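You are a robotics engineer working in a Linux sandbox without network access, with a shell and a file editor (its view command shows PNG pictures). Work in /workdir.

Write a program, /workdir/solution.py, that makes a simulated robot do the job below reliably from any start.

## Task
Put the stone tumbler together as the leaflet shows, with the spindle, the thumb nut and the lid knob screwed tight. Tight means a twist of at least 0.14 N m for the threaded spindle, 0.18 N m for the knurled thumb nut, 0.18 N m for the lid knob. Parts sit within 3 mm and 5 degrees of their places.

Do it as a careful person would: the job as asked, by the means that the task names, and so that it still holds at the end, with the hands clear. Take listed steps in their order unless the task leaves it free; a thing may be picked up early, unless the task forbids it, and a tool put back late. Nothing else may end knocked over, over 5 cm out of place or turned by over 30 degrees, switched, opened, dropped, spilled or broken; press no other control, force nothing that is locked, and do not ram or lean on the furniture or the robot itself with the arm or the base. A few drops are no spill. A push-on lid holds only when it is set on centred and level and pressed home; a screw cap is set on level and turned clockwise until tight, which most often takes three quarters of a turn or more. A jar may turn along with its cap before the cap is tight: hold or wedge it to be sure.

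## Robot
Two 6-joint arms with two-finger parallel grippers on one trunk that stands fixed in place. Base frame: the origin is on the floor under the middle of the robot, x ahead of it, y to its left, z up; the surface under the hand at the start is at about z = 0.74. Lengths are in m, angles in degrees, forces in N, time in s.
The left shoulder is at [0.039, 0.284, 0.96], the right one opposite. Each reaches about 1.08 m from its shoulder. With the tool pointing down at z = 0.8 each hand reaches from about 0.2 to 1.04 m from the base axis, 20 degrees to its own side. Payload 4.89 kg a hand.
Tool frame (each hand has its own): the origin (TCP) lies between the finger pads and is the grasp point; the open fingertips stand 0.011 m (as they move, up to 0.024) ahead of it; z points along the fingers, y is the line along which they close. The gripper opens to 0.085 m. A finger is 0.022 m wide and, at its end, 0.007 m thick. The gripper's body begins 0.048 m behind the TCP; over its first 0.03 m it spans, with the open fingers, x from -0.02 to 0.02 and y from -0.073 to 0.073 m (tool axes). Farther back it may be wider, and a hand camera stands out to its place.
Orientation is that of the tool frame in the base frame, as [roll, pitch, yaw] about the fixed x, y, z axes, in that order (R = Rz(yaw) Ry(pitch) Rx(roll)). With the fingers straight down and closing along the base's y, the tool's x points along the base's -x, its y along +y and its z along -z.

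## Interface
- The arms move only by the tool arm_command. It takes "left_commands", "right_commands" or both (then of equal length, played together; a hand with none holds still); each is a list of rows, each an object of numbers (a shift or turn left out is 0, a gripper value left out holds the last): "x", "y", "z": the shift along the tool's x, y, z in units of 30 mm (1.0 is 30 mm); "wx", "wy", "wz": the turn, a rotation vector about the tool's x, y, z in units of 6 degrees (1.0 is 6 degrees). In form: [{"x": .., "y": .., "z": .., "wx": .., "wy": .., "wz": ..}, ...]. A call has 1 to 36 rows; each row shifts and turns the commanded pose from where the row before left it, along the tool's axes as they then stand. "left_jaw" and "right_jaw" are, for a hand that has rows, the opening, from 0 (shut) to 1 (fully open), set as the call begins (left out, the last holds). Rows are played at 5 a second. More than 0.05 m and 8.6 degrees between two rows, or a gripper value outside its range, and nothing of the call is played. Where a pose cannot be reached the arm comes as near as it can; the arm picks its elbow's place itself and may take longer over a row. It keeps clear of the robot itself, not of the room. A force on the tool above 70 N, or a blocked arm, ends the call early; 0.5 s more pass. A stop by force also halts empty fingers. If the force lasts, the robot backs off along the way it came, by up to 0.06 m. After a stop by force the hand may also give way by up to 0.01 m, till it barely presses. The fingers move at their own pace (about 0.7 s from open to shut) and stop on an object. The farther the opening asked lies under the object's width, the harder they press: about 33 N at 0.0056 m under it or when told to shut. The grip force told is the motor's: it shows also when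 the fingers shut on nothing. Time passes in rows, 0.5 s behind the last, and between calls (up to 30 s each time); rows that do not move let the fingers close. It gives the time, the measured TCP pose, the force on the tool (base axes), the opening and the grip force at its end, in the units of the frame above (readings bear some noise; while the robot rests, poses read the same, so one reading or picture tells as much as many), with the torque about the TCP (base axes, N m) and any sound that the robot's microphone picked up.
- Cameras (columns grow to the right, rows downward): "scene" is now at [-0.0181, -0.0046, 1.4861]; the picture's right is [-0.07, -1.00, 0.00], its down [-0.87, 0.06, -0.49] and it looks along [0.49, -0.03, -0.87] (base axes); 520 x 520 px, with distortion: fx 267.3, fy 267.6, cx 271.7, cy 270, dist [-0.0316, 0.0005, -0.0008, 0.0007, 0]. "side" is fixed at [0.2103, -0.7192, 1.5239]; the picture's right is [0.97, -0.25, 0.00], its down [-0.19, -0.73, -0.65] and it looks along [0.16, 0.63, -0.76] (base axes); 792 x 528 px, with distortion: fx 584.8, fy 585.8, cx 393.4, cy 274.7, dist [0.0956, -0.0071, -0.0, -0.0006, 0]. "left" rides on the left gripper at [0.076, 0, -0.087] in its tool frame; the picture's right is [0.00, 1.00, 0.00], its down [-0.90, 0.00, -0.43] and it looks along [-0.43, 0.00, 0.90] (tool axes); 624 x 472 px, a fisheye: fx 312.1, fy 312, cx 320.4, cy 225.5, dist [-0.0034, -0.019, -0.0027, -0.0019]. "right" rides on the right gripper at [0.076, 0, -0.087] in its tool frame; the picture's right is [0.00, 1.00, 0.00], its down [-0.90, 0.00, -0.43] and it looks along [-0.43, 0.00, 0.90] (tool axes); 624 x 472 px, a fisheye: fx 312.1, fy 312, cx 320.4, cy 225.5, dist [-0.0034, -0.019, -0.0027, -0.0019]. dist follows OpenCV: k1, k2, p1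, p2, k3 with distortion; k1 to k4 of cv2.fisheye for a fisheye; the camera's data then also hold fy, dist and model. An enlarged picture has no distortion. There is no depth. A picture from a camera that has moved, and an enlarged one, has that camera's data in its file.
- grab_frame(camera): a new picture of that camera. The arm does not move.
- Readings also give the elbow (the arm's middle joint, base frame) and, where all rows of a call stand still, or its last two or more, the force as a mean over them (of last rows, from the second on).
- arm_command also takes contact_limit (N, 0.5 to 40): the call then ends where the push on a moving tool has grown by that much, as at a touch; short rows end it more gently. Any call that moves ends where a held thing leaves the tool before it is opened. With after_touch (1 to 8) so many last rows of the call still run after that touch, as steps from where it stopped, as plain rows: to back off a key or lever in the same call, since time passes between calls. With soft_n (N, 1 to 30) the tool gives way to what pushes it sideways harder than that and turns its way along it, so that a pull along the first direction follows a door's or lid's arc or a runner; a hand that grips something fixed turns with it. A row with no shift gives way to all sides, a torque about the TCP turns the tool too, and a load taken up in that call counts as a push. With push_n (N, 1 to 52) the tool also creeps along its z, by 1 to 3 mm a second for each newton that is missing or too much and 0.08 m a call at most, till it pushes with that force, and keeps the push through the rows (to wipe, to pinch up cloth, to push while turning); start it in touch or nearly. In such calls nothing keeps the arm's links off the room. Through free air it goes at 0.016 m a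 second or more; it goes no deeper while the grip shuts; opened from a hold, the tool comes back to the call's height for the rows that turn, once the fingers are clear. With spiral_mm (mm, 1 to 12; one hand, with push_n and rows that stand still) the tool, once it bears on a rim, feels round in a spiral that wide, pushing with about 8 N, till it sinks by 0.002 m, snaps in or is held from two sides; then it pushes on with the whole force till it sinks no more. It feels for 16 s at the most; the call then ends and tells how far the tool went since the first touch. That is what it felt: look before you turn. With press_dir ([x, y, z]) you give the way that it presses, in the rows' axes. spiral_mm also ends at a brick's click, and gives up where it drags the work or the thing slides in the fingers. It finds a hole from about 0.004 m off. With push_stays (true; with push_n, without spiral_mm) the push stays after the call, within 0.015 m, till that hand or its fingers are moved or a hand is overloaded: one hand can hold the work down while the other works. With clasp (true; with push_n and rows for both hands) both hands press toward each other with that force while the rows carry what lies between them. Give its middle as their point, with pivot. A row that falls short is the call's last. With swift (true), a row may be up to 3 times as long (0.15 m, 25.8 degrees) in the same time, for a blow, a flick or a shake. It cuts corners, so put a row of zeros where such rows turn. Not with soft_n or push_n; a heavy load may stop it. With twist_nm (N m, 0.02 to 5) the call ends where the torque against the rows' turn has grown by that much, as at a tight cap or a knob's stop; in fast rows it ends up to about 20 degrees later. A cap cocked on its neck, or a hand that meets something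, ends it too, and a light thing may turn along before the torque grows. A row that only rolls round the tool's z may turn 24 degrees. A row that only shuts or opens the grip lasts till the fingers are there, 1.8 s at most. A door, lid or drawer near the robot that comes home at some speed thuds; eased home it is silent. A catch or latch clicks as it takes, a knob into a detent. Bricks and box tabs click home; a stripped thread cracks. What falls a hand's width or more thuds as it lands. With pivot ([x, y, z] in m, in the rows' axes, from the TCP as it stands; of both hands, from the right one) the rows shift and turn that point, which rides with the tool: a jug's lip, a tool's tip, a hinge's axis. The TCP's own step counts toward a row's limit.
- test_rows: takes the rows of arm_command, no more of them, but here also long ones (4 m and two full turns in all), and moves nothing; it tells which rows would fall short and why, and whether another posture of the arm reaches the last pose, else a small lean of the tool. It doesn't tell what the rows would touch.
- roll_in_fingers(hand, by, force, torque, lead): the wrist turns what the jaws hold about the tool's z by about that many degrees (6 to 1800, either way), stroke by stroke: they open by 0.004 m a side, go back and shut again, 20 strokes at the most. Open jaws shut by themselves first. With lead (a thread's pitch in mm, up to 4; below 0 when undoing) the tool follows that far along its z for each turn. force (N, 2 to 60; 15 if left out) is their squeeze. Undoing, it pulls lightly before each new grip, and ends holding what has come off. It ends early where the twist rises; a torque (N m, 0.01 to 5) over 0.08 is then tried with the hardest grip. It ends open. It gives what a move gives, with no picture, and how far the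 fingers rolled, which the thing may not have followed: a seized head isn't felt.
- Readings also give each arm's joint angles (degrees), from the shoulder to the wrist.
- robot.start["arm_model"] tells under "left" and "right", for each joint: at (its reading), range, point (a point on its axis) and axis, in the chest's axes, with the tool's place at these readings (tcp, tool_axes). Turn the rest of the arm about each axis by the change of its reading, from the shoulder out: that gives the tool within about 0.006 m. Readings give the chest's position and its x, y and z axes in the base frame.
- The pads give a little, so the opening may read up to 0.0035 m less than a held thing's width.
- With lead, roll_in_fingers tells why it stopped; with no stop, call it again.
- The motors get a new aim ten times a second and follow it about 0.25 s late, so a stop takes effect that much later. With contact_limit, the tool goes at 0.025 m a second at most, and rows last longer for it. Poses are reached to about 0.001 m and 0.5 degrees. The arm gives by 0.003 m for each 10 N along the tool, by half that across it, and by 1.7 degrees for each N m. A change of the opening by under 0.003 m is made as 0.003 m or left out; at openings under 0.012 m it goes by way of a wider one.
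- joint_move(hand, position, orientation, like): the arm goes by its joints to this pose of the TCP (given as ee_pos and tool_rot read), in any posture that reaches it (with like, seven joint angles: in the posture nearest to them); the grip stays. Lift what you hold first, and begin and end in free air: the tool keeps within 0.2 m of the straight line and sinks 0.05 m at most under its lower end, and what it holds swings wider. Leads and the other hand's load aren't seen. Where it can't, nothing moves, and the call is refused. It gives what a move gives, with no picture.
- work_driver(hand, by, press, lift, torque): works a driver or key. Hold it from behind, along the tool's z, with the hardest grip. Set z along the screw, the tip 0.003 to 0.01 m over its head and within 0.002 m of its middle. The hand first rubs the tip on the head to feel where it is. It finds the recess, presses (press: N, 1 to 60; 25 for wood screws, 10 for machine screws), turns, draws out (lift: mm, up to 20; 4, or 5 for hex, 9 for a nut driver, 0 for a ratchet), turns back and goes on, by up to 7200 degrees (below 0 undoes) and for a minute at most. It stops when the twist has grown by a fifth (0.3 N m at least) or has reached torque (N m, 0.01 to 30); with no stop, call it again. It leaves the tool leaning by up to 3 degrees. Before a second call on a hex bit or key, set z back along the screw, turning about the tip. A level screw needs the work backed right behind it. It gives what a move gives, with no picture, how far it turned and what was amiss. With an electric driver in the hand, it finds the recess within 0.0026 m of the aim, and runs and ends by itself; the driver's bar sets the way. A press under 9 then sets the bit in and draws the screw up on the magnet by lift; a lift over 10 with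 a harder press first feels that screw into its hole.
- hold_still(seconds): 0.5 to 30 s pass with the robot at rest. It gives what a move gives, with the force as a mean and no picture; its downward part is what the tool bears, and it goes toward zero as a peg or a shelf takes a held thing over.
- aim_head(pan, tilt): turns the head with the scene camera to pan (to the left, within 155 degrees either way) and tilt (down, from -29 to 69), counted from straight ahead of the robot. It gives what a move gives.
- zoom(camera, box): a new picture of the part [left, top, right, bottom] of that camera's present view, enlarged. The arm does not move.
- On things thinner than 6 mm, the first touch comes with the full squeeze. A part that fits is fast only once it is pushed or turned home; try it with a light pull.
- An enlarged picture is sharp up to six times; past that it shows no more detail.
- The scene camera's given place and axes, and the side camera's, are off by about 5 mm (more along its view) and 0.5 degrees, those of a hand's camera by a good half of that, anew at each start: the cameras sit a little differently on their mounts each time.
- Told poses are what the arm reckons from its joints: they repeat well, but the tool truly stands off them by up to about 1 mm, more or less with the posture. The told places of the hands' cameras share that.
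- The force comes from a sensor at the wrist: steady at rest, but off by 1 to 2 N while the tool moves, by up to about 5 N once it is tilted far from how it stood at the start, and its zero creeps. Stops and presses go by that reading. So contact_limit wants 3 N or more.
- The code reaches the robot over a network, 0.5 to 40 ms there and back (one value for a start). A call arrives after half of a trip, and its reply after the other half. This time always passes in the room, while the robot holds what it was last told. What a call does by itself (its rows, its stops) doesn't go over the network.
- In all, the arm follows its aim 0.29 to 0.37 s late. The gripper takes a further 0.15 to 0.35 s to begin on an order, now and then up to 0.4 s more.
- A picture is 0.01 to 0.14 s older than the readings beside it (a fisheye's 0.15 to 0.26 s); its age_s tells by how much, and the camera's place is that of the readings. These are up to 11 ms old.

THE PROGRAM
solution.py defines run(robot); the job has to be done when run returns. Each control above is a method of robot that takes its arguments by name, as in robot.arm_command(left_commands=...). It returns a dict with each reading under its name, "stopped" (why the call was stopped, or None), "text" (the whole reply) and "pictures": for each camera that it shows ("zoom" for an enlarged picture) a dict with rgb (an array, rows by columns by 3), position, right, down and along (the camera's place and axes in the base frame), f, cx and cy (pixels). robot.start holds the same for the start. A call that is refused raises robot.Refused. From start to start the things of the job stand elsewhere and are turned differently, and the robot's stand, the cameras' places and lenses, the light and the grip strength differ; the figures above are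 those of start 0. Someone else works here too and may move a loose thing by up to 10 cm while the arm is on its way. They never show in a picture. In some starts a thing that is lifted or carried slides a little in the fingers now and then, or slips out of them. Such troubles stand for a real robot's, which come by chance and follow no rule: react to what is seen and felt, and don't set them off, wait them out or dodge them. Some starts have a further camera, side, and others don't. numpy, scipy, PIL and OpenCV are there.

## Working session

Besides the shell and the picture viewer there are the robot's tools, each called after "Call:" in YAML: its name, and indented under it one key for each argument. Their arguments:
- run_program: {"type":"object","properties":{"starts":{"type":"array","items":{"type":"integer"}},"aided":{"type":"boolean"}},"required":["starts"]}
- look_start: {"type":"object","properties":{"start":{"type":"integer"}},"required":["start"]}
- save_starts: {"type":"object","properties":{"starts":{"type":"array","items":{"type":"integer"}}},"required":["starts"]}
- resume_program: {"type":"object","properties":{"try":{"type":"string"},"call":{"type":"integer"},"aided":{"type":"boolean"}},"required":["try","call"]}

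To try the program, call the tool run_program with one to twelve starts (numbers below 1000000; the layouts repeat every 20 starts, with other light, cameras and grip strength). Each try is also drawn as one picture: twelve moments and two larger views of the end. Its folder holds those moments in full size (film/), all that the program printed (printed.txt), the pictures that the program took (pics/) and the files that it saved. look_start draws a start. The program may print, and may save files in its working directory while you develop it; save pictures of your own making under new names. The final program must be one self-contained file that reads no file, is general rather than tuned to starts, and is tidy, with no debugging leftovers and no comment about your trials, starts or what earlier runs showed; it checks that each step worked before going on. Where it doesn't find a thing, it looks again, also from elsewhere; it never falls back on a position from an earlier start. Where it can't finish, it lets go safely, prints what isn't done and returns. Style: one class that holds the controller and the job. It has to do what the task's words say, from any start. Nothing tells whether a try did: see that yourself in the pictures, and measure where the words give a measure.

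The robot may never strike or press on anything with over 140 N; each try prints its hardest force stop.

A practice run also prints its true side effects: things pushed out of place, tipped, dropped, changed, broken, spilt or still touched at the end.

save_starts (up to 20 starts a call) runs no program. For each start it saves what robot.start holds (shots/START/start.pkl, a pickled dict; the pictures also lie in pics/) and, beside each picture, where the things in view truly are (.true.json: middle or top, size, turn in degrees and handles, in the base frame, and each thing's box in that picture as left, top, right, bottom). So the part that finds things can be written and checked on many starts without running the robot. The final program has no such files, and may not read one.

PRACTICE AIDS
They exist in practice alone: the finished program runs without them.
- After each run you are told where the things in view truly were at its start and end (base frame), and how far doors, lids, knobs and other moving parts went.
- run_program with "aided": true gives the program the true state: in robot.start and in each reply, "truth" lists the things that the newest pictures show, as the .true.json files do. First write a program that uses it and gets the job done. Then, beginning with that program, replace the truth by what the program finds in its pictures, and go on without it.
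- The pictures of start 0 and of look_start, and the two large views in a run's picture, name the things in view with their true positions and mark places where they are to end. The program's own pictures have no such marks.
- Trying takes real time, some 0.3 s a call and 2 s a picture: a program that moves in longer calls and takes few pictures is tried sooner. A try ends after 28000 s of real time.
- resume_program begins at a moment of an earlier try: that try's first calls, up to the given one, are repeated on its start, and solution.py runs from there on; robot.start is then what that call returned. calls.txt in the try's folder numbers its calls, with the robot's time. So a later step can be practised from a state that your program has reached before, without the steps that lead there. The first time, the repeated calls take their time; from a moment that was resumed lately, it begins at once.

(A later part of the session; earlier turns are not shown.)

View /workdir/runs/025_start61/film.png

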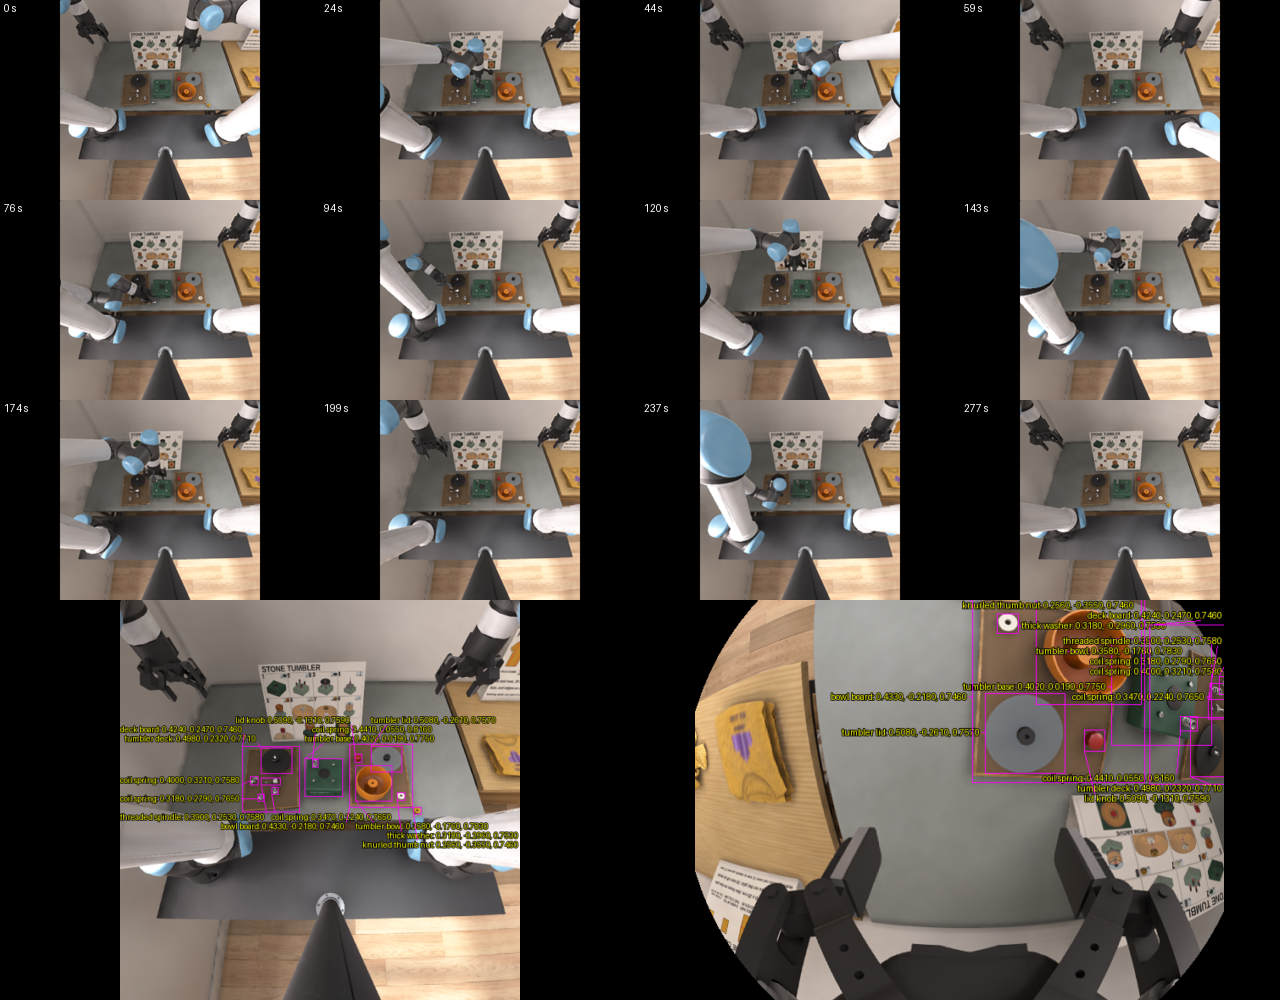

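```bash
cd /workdir; wc -l dev/src/*; cat dev/src/a_head.py dev/src/b_motion.py
```

```text
  164 dev/src/a_head.py
  165 dev/src/b_motion.py
   84 dev/src/c_see.py
   47 dev/src/d_shape.py
  173 dev/src/e_find.py
  138 dev/src/f_plan.py
  298 dev/src/g_job.py
 1069 total
"""Puts the stone tumbler together: springs, deck, spindle, bowl, washer, nut, lid and knob.

Lengths are in metres and angles in degrees. A pose is a pair of place and axes. A thing is a
part at a place: its foot, and its heading if it lies on its side.
"""
from itertools import product
from types import SimpleNamespace as Record

import cv2
import numpy as np
from scipy.optimize import least_squares
from scipy.spatial.transform import Rotation

HANDS = ('left', 'right')
SIDE = {'left': 1, 'right': -1}
OTHER = {'left': 'right', 'right': 'left'}
AHEAD, LEFT, UP = FLAT = np.eye(3)
DOWN = np.diag([-1., 1., -1.])
FULL_JAW = 0.085
HALF_FINGER = 0.011
WRIST = 0.242
ELBOW_ROOM = 0.48
TILTS = (-40, 55)
JAW_PLAY = 0.016
STROKE = 240
STILL = [{'x': 0.}] * 2
TRIES = 8
SURVEYED = 0.23
CLEAR = 0.42

TABLE, BOARD, RIM, BASE, PEG_TOP = 0.740, 0.749, 0.752, 0.800, 0.811
HALF_BOARD = {'left': (0.155, 0.115), 'right': (0.155, 0.125)}
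HALF_BASE = 0.075
BOWL_WALL, BOWL_HELD = 0.0655, 0.0637
PEG_CORNER = np.array([0.038, 0.038, 0.])
BASE_DISC, BASE_PEG = (0.024, 0.002), (0.0056, 0.0092)

# Mixes of log colours: as they are; brightness, redness and yellowness; greenness.
COLOURS = np.eye(3)
TONES = np.array([[1 / 3, 1 / 3, 1 / 3], [1, -1, 0], [0, 1, -1]])
GREEN = np.array([[-1., 1., 0.]])


def kind(name, side, rings, width, tip, seat, slack=0.004, tint=(0.02, 0.02), lying=(), ends=(0,),
         pitch=0., thread=0., tight=0.):
    """A part.

    side: the hand on whose board it comes; rings: its circles as (radius, height over its foot),
    the widest first; width, tip: its width where it is gripped, and the fingertips' height there;
    seat: its foot's height when in place; slack: how far over that it may be let go;
    tint: its redness and yellowness; lying: its outline on its side, as (from, to, half width);
    ends: the ways from its heading in which it may be stood up;
    pitch, thread: its thread's pitch and travel; tight: the twist in N m that it needs.
    """
    return Record(name=name, side=side, rings=rings, width=width, tip=tip, seat=seat, slack=slack, tint=tint,
                  lying=lying, ends=ends, pitch=pitch, thread=thread, tight=tight, radius=rings[0][0],
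                  height=max(height for _, height in rings), crown=max(ring for ring in rings if ring[0] < 0.02))


SPRING = kind('spring', 'left', [(0.0087, 0.032), (0.006, 0.032)], 0.0185, 0.014, 0.800, slack=0.0077,
              lying=[(-0.016, 0.016, 0.0095)], ends=(0, 180))
DECK = kind('deck', 'left', [(0.066, 0.0145), (0.015, 0.029), (0.003, 0.042)], 0.030, 0.0185, 0.822)
SPINDLE = kind('spindle', 'left', [(0.0132, 0.0167), (0.0021, 0.0818)], 0.0265, 0.0115, 0.853, slack=0.0097,
               lying=[(-0.009, 0.009, 0.0135), (0.009, 0.073, 0.0037)], pitch=0.00125, thread=0.0075, tight=0.14)
BOWL = kind('bowl', 'right', [(0.0682, 0.0685), (0.0645, 0.0685), (0.0195, 0.0455)], 0.005, 0.049, 0.837,
            tint=(0.57, 0.85))
WASHER = kind('washer', 'right', [(0.015, 0.009), (0.0045, 0.009)], 0.030, 0.002, 0.8828,
              lying=[(-0.0045, 0.0045, 0.015)], ends=(0, 180))
NUT = kind('thumb nut', 'right', [(0.0137, 0.012)], 0.027, 0.003, 0.892, slack=0.02, tint=(0.23, 0.83),
           lying=[(-0.006, 0.006, 0.0137)], ends=(0, 180), pitch=0.00125, thread=0.007, tight=0.18)
LID = kind('lid', 'right', [(0.069, 0.003), (0.015, 0.016)], 0.030, 0.005, 0.906)
KNOB = kind('lid knob', 'right', [(0.0155, 0.0178)], 0.031, 0.005, 0.922, slack=0.01, tint=(0.87, 0.05),
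            lying=[(-0.01, 0.01, 0.0155)], pitch=0.001, thread=0.003, tight=0.18)
# A knob with its hole up takes two quarter turns; for the first it counts as a lying thing.
UPTURNED_KNOB = kind(KNOB.name, KNOB.side, KNOB.rings, KNOB.width, KNOB.tip, KNOB.seat,
                     lying=[(-0.0155, 0.0155, 0.0105)], ends=range(0, 360, 30))
STEPS = [SPRING] * 4 + [DECK, SPINDLE, BOWL, WASHER, NUT, LID, KNOB]
PLAINEST_FIRST = [BOWL, DECK, LID, SPINDLE, KNOB, NUT, WASHER, SPRING]


def unit(vector):
    return vector / np.linalg.norm(vector)


def at_height(point, z):
    return np.array([point[0], point[1], z])


def apart(first, second):
    """The level distance between points."""
    return np.linalg.norm((first - second)[..., :2], axis=-1)


def wrapped(angle, period=360):
    return (angle + period / 2) % period - period / 2


def turned(x=0., y=0., z=0.):
    """The rotation matrix of a rotation vector."""
    return Rotation.from_rotvec([x, y, z], degrees=True).as_matrix()


def facing(yaw=0., lean_x=0., lean_y=0.):
    """Tool axes: fingers down, turned about the vertical, then leant."""
    return turned(lean_x, lean_y) @ turned(z=yaw) @ DOWN


def tilted(yaw, tilt):
    """Tool axes tilted about the line along which the fingers close; above 0 the camera goes up."""
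    return facing(yaw) @ turned(y=tilt)


def angles_of(axes):
    """The inverse of facing."""
    hinge = np.cross(-UP, axes[:, 2])
    size = np.linalg.norm(hinge)
    lean = hinge / max(size, 1e-9) * np.degrees(np.arctan2(size, -axes[2, 2]))
    rest = turned(*lean).T @ axes @ DOWN
    return np.array([np.degrees(np.arctan2(rest[1, 0], rest[0, 0])), lean[0], lean[1]])


def circle(count):
    angle = np.arange(count) * 2 * np.pi / count
    return np.c_[np.cos(angle), np.sin(angle), np.zeros(count)]


def grid(half, cell):
    steps = np.arange(-round(half / cell), round(half / cell) + 1) * cell
    return np.meshgrid(steps, steps)


def spread_over(image, kernel):
    return cv2.filter2D(np.float32(image), -1, np.float32(kernel), borderType=cv2.BORDER_CONSTANT)


def pegs_of(centre, yaw):
    """The four corners at which the springs stand."""
    return [centre + turned(z=yaw + 90 * quarter) @ PEG_CORNER for quarter in range(4)]


def seen_at(view, points, z):
    """Where a view's rays through points meet the level z."""
    rays = points - view.place
    return view.place + rays * (z - view.place[2]) / rays[..., 2:]


def thing_at(part, foot, heading=None):
    return Record(part=part, foot=foot, heading=heading)


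def block(centre, top, half=(0., 0.), yaw=0., radius=0.):
    """An upright box with rounded corners; with no sides it is a cylinder."""
    return Record(centre=centre, top=top, half=np.array(half), axes=turned(z=yaw), yaw=yaw, radius=radius)


def outside(box, points):
    """The level distance of points from a block, below 0 inside it."""
    over = np.abs((points - box.centre) @ box.axes[:, :2]) - box.half
    return np.linalg.norm(np.maximum(over, 0), axis=-1) + np.minimum(over.max(-1), 0) - box.radius


def finger_reach(opening):
    """How far the fingertips stand ahead of the TCP."""
    return np.interp(opening, [0.018, 0.027, 0.04, 0.06, FULL_JAW], [0.0241, 0.0236, 0.0223, 0.0187, 0.011])


class Assembler:
    """The controller of both arms and the job that they do. A step that fails raises RuntimeError."""

    def __init__(self, robot):
        self.robot = robot
        self.now = dict(robot.start)
        self.aim = {hand: self.pose(hand) for hand in HANDS}
        self.lens = robot.start['pictures']
        self.mount, self.shoulder = {}, {}
        for hand in HANDS:
            (place, axes), (eye, eye_axes) = self.pose(hand), self.told_pose(self.lens[hand])
            self.mount[hand] = axes.T @ (eye - place), axes.T @ eye_axes
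            self.shoulder[hand] = np.add(self.now['arm_model'][hand]['point'][0], self.now['chest position'])
        self.mount_error = {hand: np.zeros(6) for hand in HANDS}
        self.arm_error = {hand: np.zeros(3) for hand in HANDS}
        self.hand = None
        self.base = None
        self.boards = {}
        self.loose = []
        self.placed = []
        self.load = None
        self.knob_heading = 0.

    # ---------------------------------------------------------------- moving

    def pose(self, hand):
        turn = Rotation.from_euler('xyz', self.now[hand + '_tool_rot'], degrees=True)
        return np.array(self.now[hand + '_ee_pos']), turn.as_matrix()

    def rows(self, hand, way, step, swing):
        """Rows that lead a hand through the poses of way, easing in and out of each."""
        place, axes = self.aim[hand]
        rows = []
        for goal, goal_axes in way:
            start, first, last = place, angles_of(axes), angles_of(goal_axes)
            length = max(np.linalg.norm(goal - start) / step, np.linalg.norm(last - first) / swing)
            count = max(1, int(np.ceil(1.5 * length)))
            for share in np.arange(1, count + 1) / count:
                share = share * share * (3 - 2 * share)
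                next_place = start + share * (goal - start)
                next_axes = facing(*(first + share * (last - first)))
                shift = axes.T @ (next_place - place) / 0.03
                turn = Rotation.from_matrix(axes.T @ next_axes).as_rotvec(degrees=True) / 6
                rows.append(dict(zip(('x', 'y', 'z', 'wx', 'wy', 'wz'), map(float, (*shift, *turn)))))
                place, axes = next_place, next_axes
        return rows

    def play(self, hand, rows, jaw=None, **options):
        """Plays rows on one hand; gives why they were stopped, or None."""
        if jaw is not None:
            options[hand + '_jaw'] = float(np.clip(jaw / FULL_JAW, 0, 1))
        for first in range(0, len(rows), 36):
            self.now.update(self.robot.arm_command(**{hand + '_commands': rows[first:first + 36]}, **options))
            if self.now['stopped']:
                break
        if self.now['stopped'] or 'push_n' in options:
            self.aim[hand] = self.pose(hand)
        if self.load and self.now[self.hand + '_grip_width'] < 0.5 * self.load.part.width:
            name, self.load = self.load.part.name, None
            raise RuntimeError(f'the {name} left the fingers')
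        return self.now['stopped']

    def move(self, hand, *way, jaw=None, step=0.04, swing=7., **options):
        """Goes through poses and comes to rest; gives why it did not get there, or None."""
        goal, goal_axes = way[-1]
        for poses in (way, way[-1:]):
            stopped = self.play(hand, self.rows(hand, poses, step, swing) + STILL, jaw, **options)
            if stopped:
                return stopped
            place, axes = self.aim[hand] = self.pose(hand)
            if np.linalg.norm(place - goal) < 0.003 and np.abs(axes - goal_axes).max() < 0.04:
                self.aim[hand] = (goal + place) / 2, facing(*(angles_of(goal_axes) + angles_of(axes)) / 2)
                return None
        return 'it fell short'

    def feel_to(self, hand, place, force=5):
        """Goes slowly to a place or to the first touch; gives how far short of it the hand is."""
        self.move(hand, (place, self.aim[hand][1]), step=0.005, contact_limit=force)
        return np.linalg.norm(self.pose(hand)[0] - place)

    def way_to(self, hand, goal, goal_axes):
        """The poses that lead over the top of everything to a goal."""
        place, axes = self.aim[hand]
        hang = 0.025 if self.load is None else max(0.025, np.linalg.norm(self.load.foot[[0, 2]]))
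        clear = max(self.tumbler_top(), self.top_of(self.loose)) + hang + 0.018
        way = [(at_height(place, clear), axes)] if place[2] < clear - 0.002 else []
        way += [(at_height(goal, clear), goal_axes)] if goal[2] < clear - 0.002 else []
        return way + [(goal, goal_axes)]

    def travel(self, hand, goal, goal_axes, jaw=None):
        stopped = self.move(hand, *self.way_to(hand, goal, goal_axes), jaw=jaw)
        if stopped:
            raise RuntimeError(f'the {hand} hand did not get through: {stopped}')

    def has_elbow_room(self, hand, place, axes):
        """Whether the arm keeps off its own shoulder, the table top and the table's ends at this pose."""
        wrist = place - axes[:, 2] * WRIST
        outward = (wrist - self.shoulder[hand])[:2]
        return (np.linalg.norm(outward) > 0.285 and axes[:2, 2] @ unit(outward) < 0.6
                and abs(angles_of(axes)[0]) < 170
                and (self.base is None or abs(wrist[1] - self.base.centre[1]) < ELBOW_ROOM))

    def in_reach(self, hand, place, axes):
        if not self.has_elbow_room(hand, place, axes):
            return False
        rows = self.rows(hand, self.way_to(hand, place, axes), 0.3, 45)
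        return not any('fall short' in key for key in self.robot.test_rows(**{hand + '_commands': rows}))

    def set_jaw(self, hand, opening):
        self.play(hand, STILL, opening)
        return self.now[hand + '_grip_width']

    def park(self, hand):
        middle = self.base.centre[1] if self.base else 0.
        self.travel(hand, np.array([0.48, middle + SIDE[hand] * 0.38, 1.1]), DOWN, FULL_JAW)

    def work_with(self, hand):
        """Makes this the working hand and gets the other one out of its way."""
        if hand != self.hand:
            self.park(OTHER[hand])
            self.hand = hand

    # --------------------------------------------------------------- looking

    @staticmethod
    def told_pose(picture):
        return np.array(picture['position']), np.column_stack([picture[key] for key in ('right', 'down', 'along')])

    def look(self, hand, centre, radius, axes=FLAT):
        """An enlarged picture of a disc in space, by a hand's camera."""
        lens, (place, tool), (eye, eye_axes) = self.lens[hand], self.pose(hand), self.mount[hand]
        rays = (centre + radius * circle(16) @ axes.T - place - tool @ eye) @ tool @ eye_axes
        across = np.hypot(rays[:, 0], rays[:, 1])
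        pixels = rays[:, :2] * (lens['f'] * np.arctan2(across, rays[:, 2]) / across)[:, None]
        pixels += [lens['cx'], lens['cy']]
        size = np.array(lens['rgb'].shape[1::-1])
        low = np.clip(pixels.min(0), 0, size - 40)
        high = np.clip(pixels.max(0), low + 40, size)
        told = self.robot.zoom(camera=hand, box=[int(edge) for edge in (*low, *high)])['pictures']['zoom']
        view = Record(rgb=told['rgb'].astype(np.float32), told=self.told_pose(told),
                      matrix=np.array([[told['f'], 0, told['cx']], [0, told['f'], told['cy']], [0, 0, 1]]))
        return self.corrected(view, self.mount_error[hand])

    def look_down(self, centre, radius, distance):
        """Takes the working hand's camera over a disc, as straight over it as shows it all."""
        eye = centre + UP * distance - AHEAD * max(0., radius - 0.3 * distance)
        for lean in (0, 10, 20, 30):
            axes = facing(lean_y=lean)
            place = eye - axes @ self.mount[self.hand][0]
            if self.in_reach(self.hand, place, axes):
                break
        else:
            return None
        self.travel(self.hand, place, axes, FULL_JAW)
        return self.look(self.hand, centre, radius)

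    @staticmethod
    def corrected(view, error):
        """The view with its camera's pose put right by an error in mm and degrees."""
        place, axes = view.told
        view.place, view.axes = place + axes @ error[:3] / 1000, axes @ turned(*error[3:])
        return view
```

```bash
cd /workdir; cat dev/src/f_plan.py dev/src/g_job.py
```

```text
    # -------------------------------------------------------------- planning

    def plate_under(self, point, but=None):
        """The topmost of the flat things over a point of the table, as a block."""
        plates = [block(point, TABLE, radius=1.), self.base, *self.boards.values()]
        plates += [block(thing.foot, thing.foot[2] + thing.part.rings[0][1], radius=thing.part.radius)
                   for thing in self.placed + self.loose if thing.part in (DECK, LID) and thing.part is not but]
        return max((plate for plate in plates if outside(plate, point) < 0), key=lambda plate: plate.top)

    def grounded(self, part, point, heading=None):
        return thing_at(part, at_height(point, self.plate_under(point, but=part).top), heading)

    @staticmethod
    def blocks_of(things):
        blocks = []
        for thing in things:
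            if thing.heading is None:
                blocks += [block(thing.foot, thing.foot[2] + height + 0.002, radius=radius + 0.001)
                           for radius, height in thing.part.rings]
                continue
            for start, end, half in thing.part.lying:
                blocks.append(block(thing.foot + turned(z=thing.heading) @ AHEAD * (start + end) / 2,
                                    thing.foot[2] + thing.part.lying[0][2] + half,
                                    ((end - start) / 2, half), thing.heading))
        return blocks

    def top_of(self, things):
        return max([RIM] + [box.top for box in self.blocks_of(things)])

    def tumbler_top(self):
        return max(PEG_TOP, self.top_of(self.placed))

    def obstacles(self, but=None):
        """Everything on the table as blocks: things, the base, the boards' rims and the leaflet's stand."""
        blocks = self.blocks_of([thing for thing in self.placed + self.loose if thing is not but])
        blocks += [self.base] + [block(peg, PEG_TOP, radius=0.007) for peg in pegs_of(self.base.centre, self.base.yaw)]
        for board in self.boards.values():
            for normal, sign in product(np.eye(2), (-1, 1)):
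                middle = board.centre + board.axes[:, :2] @ (sign * normal * (board.half - 0.0025))
                blocks.append(block(middle, RIM, np.where(normal, 0.0025, board.half), board.yaw))
        far_edge = max(board.centre[0] + board.half[0] for board in self.boards.values())
        for step in range(6):
            middle = np.array([far_edge + 0.13 + 0.03 * step, self.base.centre[1], 0.])
            blocks.append(block(middle, TABLE + 0.045 * (step + 1), (0.1, 0.3)))
        return blocks

    @staticmethod
    def hand_points(opening):
        """Points on the outside of the gripper, its camera and the wrist, in the tool's axes."""
        reach, half = finger_reach(opening), opening / 2
        levels = np.array([[HALF_FINGER, half + 0.007, reach], [HALF_FINGER, half + 0.012, reach - 0.035],
                           [0.0175, half + 0.033, -0.03], [0.02, 0.07, -0.048], [0.038, 0.07, -0.08],
                           [0.04, 0.04, -0.13], [0.06, 0.06, -0.27]])
        levels = np.concatenate([np.linspace(*pair, 4) for pair in zip(levels, levels[1:])])
        body = levels[:, None] * [(x, y, 1) for x, y in product((-1, 0, 1), (-1, -0.5, 0, 0.5, 1))]
        camera = list(product((0.055, 0.075, 0.095), (-0.022, 0, 0.022), (-0.075, -0.105)))
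        return np.concatenate([body.reshape(-1, 3), camera])

    def room_for(self, place, axes, opening, blocks):
        """How far the hand keeps from all blocks at a pose; below 0 if it cannot be there."""
        if not self.has_elbow_room(self.hand, place, axes):
            return -1.
        points = place + self.hand_points(opening) @ axes.T
        return min(np.maximum(outside(box, points), points[:, 2] - box.top).min() for box in blocks)

    @staticmethod
    def grips(thing):
        """The ways to take hold of a thing, each with its cost and what is done with the thing next."""
        part, lying = thing.part, thing.heading is not None
        if lying:
            ends = [thing.heading + turn for turn in part.ends]
            ways = [(end, end + 180 * (tilt < 0), tilt, 'stand') for end in ends for tilt in TILTS]
            ways += [(thing.heading, thing.heading + turn, tilt, 'shift')
                     for turn in (0, 180) for tilt in (0, -15, 15, -28, 28)]
        else:
            ways = [(None, yaw, tilt, 'shift' if tilt else 'fit')
                    for yaw in range(-120, 121, 10) for tilt in (0, -12, 12, -20, 20, -28, 28)]
        for (end, yaw, tilt, purpose), wall in product(ways, (-1, 1) if part is BOWL else (0,)):
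            axes, slant = tilted(yaw, tilt), np.radians(tilt)
            tip = thing.foot + UP * HALF_FINGER * abs(np.sin(slant))
            if lying:
                along = part.lying[0][0] + HALF_FINGER * np.cos(slant) + 0.0025
                tip += UP * 0.002 + turned(z=end) @ AHEAD * along
            else:
                tip += UP * part.tip + axes[:, 1] * wall * BOWL_WALL
                tip -= turned(z=yaw) @ AHEAD * np.clip(0.0003 * tilt, -0.006, 0.006)
            cost = 2e-5 * abs(wrapped(yaw)) + (0.008 + 1e-4 * abs(tilt)) * (purpose == 'shift')
            yield Record(place=tip - axes[:, 2] * finger_reach(part.width), axes=axes, yaw=yaw, tilt=tilt,
                         end=end, purpose=purpose, cost=cost)

    def best_of(self, options):
        """The roomiest and cheapest of options that the arm reaches, if there is one."""
        options = sorted((option for option in options if option.room > 0),
                         key=lambda option: option.cost - min(option.room, 0.012))
        return next((option for option in options[:40] if self.in_reach(self.hand, option.place, option.axes)), None)

    def choose_grip(self, thing):
        blocks = [box for box in self.obstacles(but=thing) if box.top > thing.foot[2] + 0.0025]
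        grips = list(self.grips(thing))
        for grip in grips:
            grip.room = self.room_for(grip.place, grip.axes, thing.part.width + JAW_PLAY, blocks)
        return self.best_of(grips)

    def slope_of(self, thing):
        """By how much a lying thing's thin end hangs down."""
        if thing.part is not SPINDLE:
            return 0.
        (_, _, head), (_, length, rod) = SPINDLE.lying
        end = thing.foot + turned(z=thing.heading) @ AHEAD * length
        drop = min(thing.foot[2] - self.plate_under(end).top, BOARD - TABLE)
        return np.degrees(np.arcsin((max(drop, TABLE - BOARD) + head - rod) / length))

    def choose_release(self):
        """A free place on the board where the load stands or lies well for the next grip, or else its old one."""
        load, board, blocks = self.load, self.boards[self.hand], self.obstacles()
        part, grip, options = load.part, load.grip, []
        opening = part.width + JAW_PLAY
        foot, tilt, yaws = load.foot, grip.tilt, range(-150, 151, 30)
        if grip.purpose == 'stand':
            foot = load.end
            tilt = np.clip(tilt - np.sign(tilt) * (90 + load.slope), *TILTS)
        for x, y, yaw in product(np.arange(-0.12, 0.1, 0.03), np.arange(-0.06, 0.07, 0.03), yaws):
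            spot, axes = at_height(board.centre + board.axes @ [x, y, 0], BOARD), tilted(yaw, tilt)
            room = min(outside(box, spot) for box in blocks) - part.radius - 0.015
            if room < 0 or apart(spot, self.shoulder[self.hand]) < 0.31:
                continue
            place = spot - axes @ foot
            room = min(room, self.room_for(place, axes, opening, blocks))
            if grip.purpose == 'shift' and grip.end is not None and room > 0:
                laid = thing_at(part, spot, grip.end + yaw - grip.yaw)
                end = spot + turned(z=laid.heading) @ AHEAD * part.lying[-1][1]
                room = min(room, min(outside(box, end) for box in blocks) - 0.005,
                           max(self.room_for(after.place, after.axes, opening, blocks) - after.cost
                               for after in self.grips(laid) if after.purpose == 'stand'))
            cost = 0.01 * apart(place, self.aim[self.hand][0]) + 2e-5 * abs(yaw - wrapped(grip.yaw))
            options.append(Record(place=place, axes=axes, yaw=yaw, room=room, cost=cost))
        return self.best_of(options) or grip

    # -------------------------------------------------------------- handling

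    def take(self, thing, grip):
        hand, part = self.hand, thing.part
        tip = grip.place[2] + grip.axes[2, 2] * finger_reach(part.width)
        over = grip.place + UP * (self.top_of(self.loose + [thing]) + 0.02 - tip)
        self.travel(hand, over, grip.axes, part.width + JAW_PLAY)
        if self.feel_to(hand, grip.place) > 0.003:
            raise RuntimeError(f'the fingers met something on their way to the {part.name}')
        if abs(self.set_jaw(hand, 0) - part.width) > 0.004:
            self.let_go(part)
            raise RuntimeError(f'the fingers did not close on the {part.name}')
        place, axes = self.pose(hand)
        foot = axes.T @ (thing.foot - place)
        foot[1] = np.sign(foot[1]) * BOWL_HELD * (part is BOWL)
        self.load = Record(part=part, grip=grip, foot=foot)
        if grip.purpose == 'stand':
            start, _, half = part.lying[0]
            self.load.end = foot + axes.T @ (UP * half + turned(z=grip.end) @ AHEAD * start)
            self.load.slope = self.slope_of(thing)
        self.loose = [other for other in self.loose if other is not thing]

    def let_go(self, part):
        """Opens the fingers and lifts them clear."""
        self.load = None
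        self.set_jaw(self.hand, part.width + JAW_PLAY)
        place, axes = self.aim[self.hand]
        self.move(self.hand, (place + UP * (part.height - part.tip + 0.015), axes), step=0.015)

    def put_down(self):
        """Sets the load down. A lying knob's two ends look alike, so it notes where the top of one comes to point."""
        release, part, grip = self.choose_release(), self.load.part, self.load.grip
        self.travel(self.hand, release.place + UP * 0.025, release.axes)
        self.feel_to(self.hand, release.place - UP * 0.01, force=4)
        self.let_go(part)
        if part is UPTURNED_KNOB:
            self.knob_heading = grip.end + release.yaw - grip.yaw

    def fetch(self, part, on_tumbler):
        """Ends with the part upright in an upright hand, having stood it up or shifted it as needed."""
        for _ in range(TRIES):
            thing, grip = self.find(part, on_tumbler)
            self.take(thing, grip)
            if grip.purpose == 'fit':
                return
            self.put_down()
            on_tumbler = False
        raise RuntimeError(f'the {part.name} would not stand within reach')

    def load_foot(self):
        place, axes = self.pose(self.hand)
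        return place + axes @ self.load.foot

    def see_load(self):
        """Looks whether a load that stands out past the fingers has slid along them."""
        part, expected = self.load.part, self.load_foot()
        rings = [ring for ring in part.rings if ring[0] > HALF_FINGER]
        if rings:
            view = self.look(self.hand, expected + UP * rings[0][1], part.radius + 0.015)
            foot, clarity = self.best_rings(view, rings, expected, 0.002, rises=np.arange(-0.014, 0.0125, 0.001))
            place, axes = self.pose(self.hand); self.robot.say('load', part.name, 'expected', self.load.foot, 'seen', axes.T @ (foot - place), round(clarity, 2))
            self.robot.held(part, *self.pose(self.hand))
            slide = expected[2] - foot[2]
            if clarity > 0.35 and abs(slide) > 0.0025:
                self.load.foot[2] += slide

    # ------------------------------------------------------------ assembling

    def seat_of(self, part):
        """Where the next part's foot belongs, going by the base or by the last part."""
        if part is SPRING:
            return pegs_of(self.base.centre, self.base.yaw)[len(self.placed)]
        return at_height(self.base.centre if part is DECK else self.placed[-1].foot, part.seat)

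    def sight(self, part):
        """Where the load's foot belongs, as seen from straight over the peg, stud or rod that takes it."""
        if part in (SPRING, DECK):
            marks = [(BASE, BASE_PEG if part is SPRING else BASE_DISC, 0.006, GREEN)]
        else:
            last, stub = self.placed[-1].part, DECK if part is SPINDLE else SPINDLE
            marks = [(last.seat, last.crown, 0.006, COLOURS), (stub.seat, stub.rings[-1], 0.003, COLOURS)]
        seat, seen = self.seat_of(part), False
        place = seat - DOWN @ self.mount[self.hand][0] + AHEAD * 0.012 * (part is DECK)
        top = max(self.tumbler_top(), self.top_of(self.loose))
        self.travel(self.hand, at_height(place, top + self.load.foot[2] + 0.02), DOWN)
        level, (radius, height), _, _ = marks[0]
        view = self.look(self.hand, at_height(seat, level + height), radius + 0.012)
        for level, ring, search, mix in marks:
            foot, clarity = self.fit_rings(view, [ring], at_height(seat, level), search, mix)
            self.robot.say('sight', part.name, foot, round(clarity, 2))
            if clarity > CLEAR:
                seat, seen = at_height(foot, part.seat), True
        if not seen:
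            self.put_down()
            self.follow_base()
            raise RuntimeError(f'the place for the {part.name} was not where it had been')
        return seat

    def deck_yaw(self):
        """Shows the deck's underside to the other hand's camera; gives its pegs' yaw less the hand's."""
        hand, other, side = self.hand, OTHER[self.hand], SIDE[self.hand]
        middle = np.array([max(self.base.centre[0], 0.45), self.base.centre[1], 0.])
        self.travel(hand, middle + [0., side * 0.2, 0.92], facing(lean_x=-side * 30))
        self.travel(other, middle + [0., side * 0.03, 0.9], tilted(side * 90, -55), FULL_JAW)
        foot, axes = self.load_foot(), self.pose(hand)[1] @ DOWN
        view = self.look(other, foot, 0.085, axes)
        self.park(other)
        sheet = self.sheet(view, foot + axes[:, 2] * 0.003, 0.075, 0.0005, axes, TONES)
        brightness = np.ascontiguousarray(sheet.image[..., 0])
        brush = cv2.getStructuringElement(cv2.MORPH_ELLIPSE, (41, 41))
        pegs = cv2.GaussianBlur(np.minimum(cv2.morphologyEx(brightness, cv2.MORPH_TOPHAT, brush), 0.5), (0, 0), 6)
        best = 0., 0.
        for yaw in np.arange(-45, 45, 0.25):
            cells = np.rint(150 + np.array(pegs_of(0., yaw)) / 0.0005).astype(int)
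            score = sum(pegs[y - 16:y + 17, x - 16:x + 17] for x, y, _ in cells).max() / 4
            best = max(best, (score, yaw))
        self.robot.say('deck yaw', best)
        self.robot.held(DECK, *self.pose(hand))
        if best[0] < 0.12:
            raise RuntimeError("the deck's pegs were not seen")
        return best[1]

    def deck_is_keyed(self):
        """Tries with a light twist whether the deck's pegs are in the springs."""
        place, axes = self.aim[self.hand]
        self.move(self.hand, (place + UP * 0.002, axes))
        self.roll(5, 0.5, twist_nm=0.06)
        keyed = bool(self.now['stopped'])
        self.move(self.hand, (place, axes))
        return keyed

    def lower(self, seat):
        """Lowers the load, feeling round for the way in where it is held up; gives whether it went in."""
        hand, part, caught = self.hand, self.load.part, False

        def short():
            return self.load_foot()[2] - seat[2]

        for _ in range(3):
            self.feel_to(hand, self.aim[hand][0] - UP * (short() + 0.003))
            if short() > part.thread + 0.0025:
                self.see_load()
            before = short()
            self.robot.say('short by', round(before, 4))
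            if before < part.thread + 0.0025:
                break
            caught = 'held from two sides' in str(self.play(hand, STILL, push_n=8, spiral_mm=3))
            if short() > before - 0.0035:
                break
        return (caught or short() < part.slack) and (part is not DECK or self.deck_is_keyed())

    def insert(self, part):
        """Sets the load onto its peg, stud or rod; gives where its foot belongs."""
        axes = DOWN
        if part is DECK:
            corners = np.array([complex(*spring.foot[:2]) for spring in self.placed])
            springs_yaw = np.angle(-np.sum((corners - corners.mean()) ** 4), deg=True) / 4
            axes = facing(wrapped(springs_yaw - self.deck_yaw(), 90))
        for _ in range(2):
            seat = self.sight(part)
            self.see_load()
            self.travel(self.hand, at_height(seat, self.tumbler_top() + 0.008) - axes @ self.load.foot, axes)
            if self.lower(seat):
                return seat
        raise RuntimeError(f'the {part.name} would not go into its place')

    def roll(self, angle, step, pitch=0., **options):
        """Turns the working hand clockwise about its own axis, following a thread; gives how far it went."""
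        count = int(np.ceil(abs(angle) / step))
        row = {'wz': angle / count / 6, 'z': pitch * angle / count / 360 / 0.03}
        before = angles_of(self.pose(self.hand)[1])[0]
        self.play(self.hand, [row] * count + STILL, **options)
        self.aim[self.hand] = self.pose(self.hand)
        return before - angles_of(self.pose(self.hand)[1])[0]

    def regrip(self, part, place):
        """Lets go of a threaded part, winds the wrist back and takes hold again; gives the twist read while free."""
        hand, load, self.load = self.hand, self.load, None
        self.set_jaw(hand, part.width + 0.012)
        self.move(hand, (place + UP * 0.001, facing(angles_of(self.aim[hand][1])[0])))
        self.roll(angles_of(self.aim[hand][1])[0] - STROKE / 2, 24)
        self.move(hand, (place, facing(STROKE / 2)))
        idle, self.load = self.now[hand + '_moment'][2], load
        self.set_jaw(hand, 0)
        return idle

    def tighten(self, enough):
        """Turns on in small steps till the twist is enough; gives the greatest that held for two steps."""
        twist, last = 0., 0.
        while twist < enough and angles_of(self.aim[self.hand][1])[0] > -STROKE / 2:
            went = self.roll(4, 2)
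            felt = self.now[self.hand + '_moment'][2]
            twist, last = max(twist, (felt + last) / 2), felt
            if went < 1:
                break
        return twist

    def screw(self, part, seat):
        """Runs the load down its thread stroke by stroke and tightens it."""
        home = seat + UP * (part.tip + finger_reach(part.width))
        left = min(self.load_foot()[2] - seat[2], part.thread)
        left -= part.pitch * self.roll(STROKE / 2, 12, push_n=4, twist_nm=0.1) / 360
        seated = 0
        for _ in range(int(360 / STROKE * part.thread / part.pitch) + TRIES):
            idle = max(0., self.regrip(part, home + UP * max(left, 0.) * (part is SPINDLE)))
            if not seated:
                step = 8 if left > 1.5 * part.pitch else 4
                left -= part.pitch * self.roll(STROKE, step, part.pitch, twist_nm=0.08) / 360
                if not self.now['stopped']:
                    continue
            twist = self.tighten(idle + part.tight + 0.08) - idle
            self.robot.say('left', round(left, 4), 'idle', idle, 'twists', round(twist, 3))
            if twist > part.tight + (0.075 if seated < 2 else 0.035):
                return
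            seated += twist > 0.08
        raise RuntimeError(f'the {part.name} did not come tight')

    def shows(self, view, part, seat, rises):
        """The foot of a part that the view shows at one of the rises over its seat, or else None."""
        if view is None:
            return None
        foot, clarity = self.fit_rings(view, part.rings, seat, 0.004, rises=rises)
        radius, height = part.rings[0]
        top = self.sheet(view, foot + UP * height, radius, radius / 20, mix=TONES)
        tinted = self.likeness(top, part.tint)[top.off < radius].mean()
        self.robot.say('shows', part.name, (foot - seat) * 1000, round(clarity, 2), round(tinted, 2))
        return foot if tinted > 0.25 and clarity > 0.48 else None

    def seen_on_seat(self, part):
        """The part as it sits on the peg, stud or rod that takes it, if a slanting look shows it there."""
        seat = self.seat_of(part)
        view = self.look_down(seat + UP * part.rings[0][1], 0.11, 0.18 + part.radius / 2)
        foot = self.shows(view, part, seat, np.arange(-0.002, self.tumbler_top() - part.seat, 0.002))
        return None if foot is None else thing_at(part, foot)

    def check(self, part, seat):
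        """Looks whether a part stands in its place, and gives it as it stands."""
        view = self.look_down(seat + UP * part.rings[0][1], part.radius + 0.012, 0.14 + 1.5 * part.radius)
        foot = self.shows(view, part, seat, (-0.002, 0., 0.002))
        if foot is None:
            raise RuntimeError(f'the {part.name} is not in its place')
        return thing_at(part, at_height(foot, part.seat))

    def install(self, look_back):
        """Fits the next part. With look_back, it first looks whether an earlier try left it on the tumbler."""
        part = STEPS[len(self.placed)]
        thing = look_back and self.seen_on_seat(part)
        if thing:
            seat = at_height(thing.foot, part.seat)
            self.take(thing, next(grip for grip in self.grips(thing) if grip.yaw == grip.tilt == 0))
        else:
            self.fetch(part, look_back)
        if not (thing and self.lower(seat)):
            seat = self.insert(part)
        try:
            if part.pitch:
                self.screw(part, seat)
        finally:
            self.let_go(part)
        self.placed.append(self.check(part, seat))

    # --------------------------------------------------------------- the job

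    def prepare(self, _):
        """Finds the base and the boards, and puts both hands' cameras right."""
        self.work_with('left')
        self.base = self.find_base()
        for hand in HANDS:
            self.work_with(hand)
            if not self.calibrate():
                raise RuntimeError('the base was not seen clearly')
            self.boards[hand] = self.find_board()

    def withdraw(self, _):
        for hand in HANDS:
            self.park(hand)

    def persist(self, step):
        """Tries a step with empty hands till it works, every other time looking back; gives whether it did."""
        for attempt in range(TRIES):
            try:
                if self.load:
                    self.put_down()
                step(attempt % 2 == 1)
                return True
            except (RuntimeError, self.robot.Refused) as trouble:
                self.robot.say('TROUBLE', trouble)
                print(f'Trouble: {trouble}.')
        return False

    def run(self):
        going = self.persist(self.prepare)
        while going and len(self.placed) < len(STEPS):
            going = self.persist(self.install)
        if not self.persist(self.withdraw):
            print('The hands are not clear.')
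        undone = ', '.join(part.name for part in STEPS[len(self.placed):])
        print(f'Not done: {undone}.' if undone else 'The tumbler is put together.')
```

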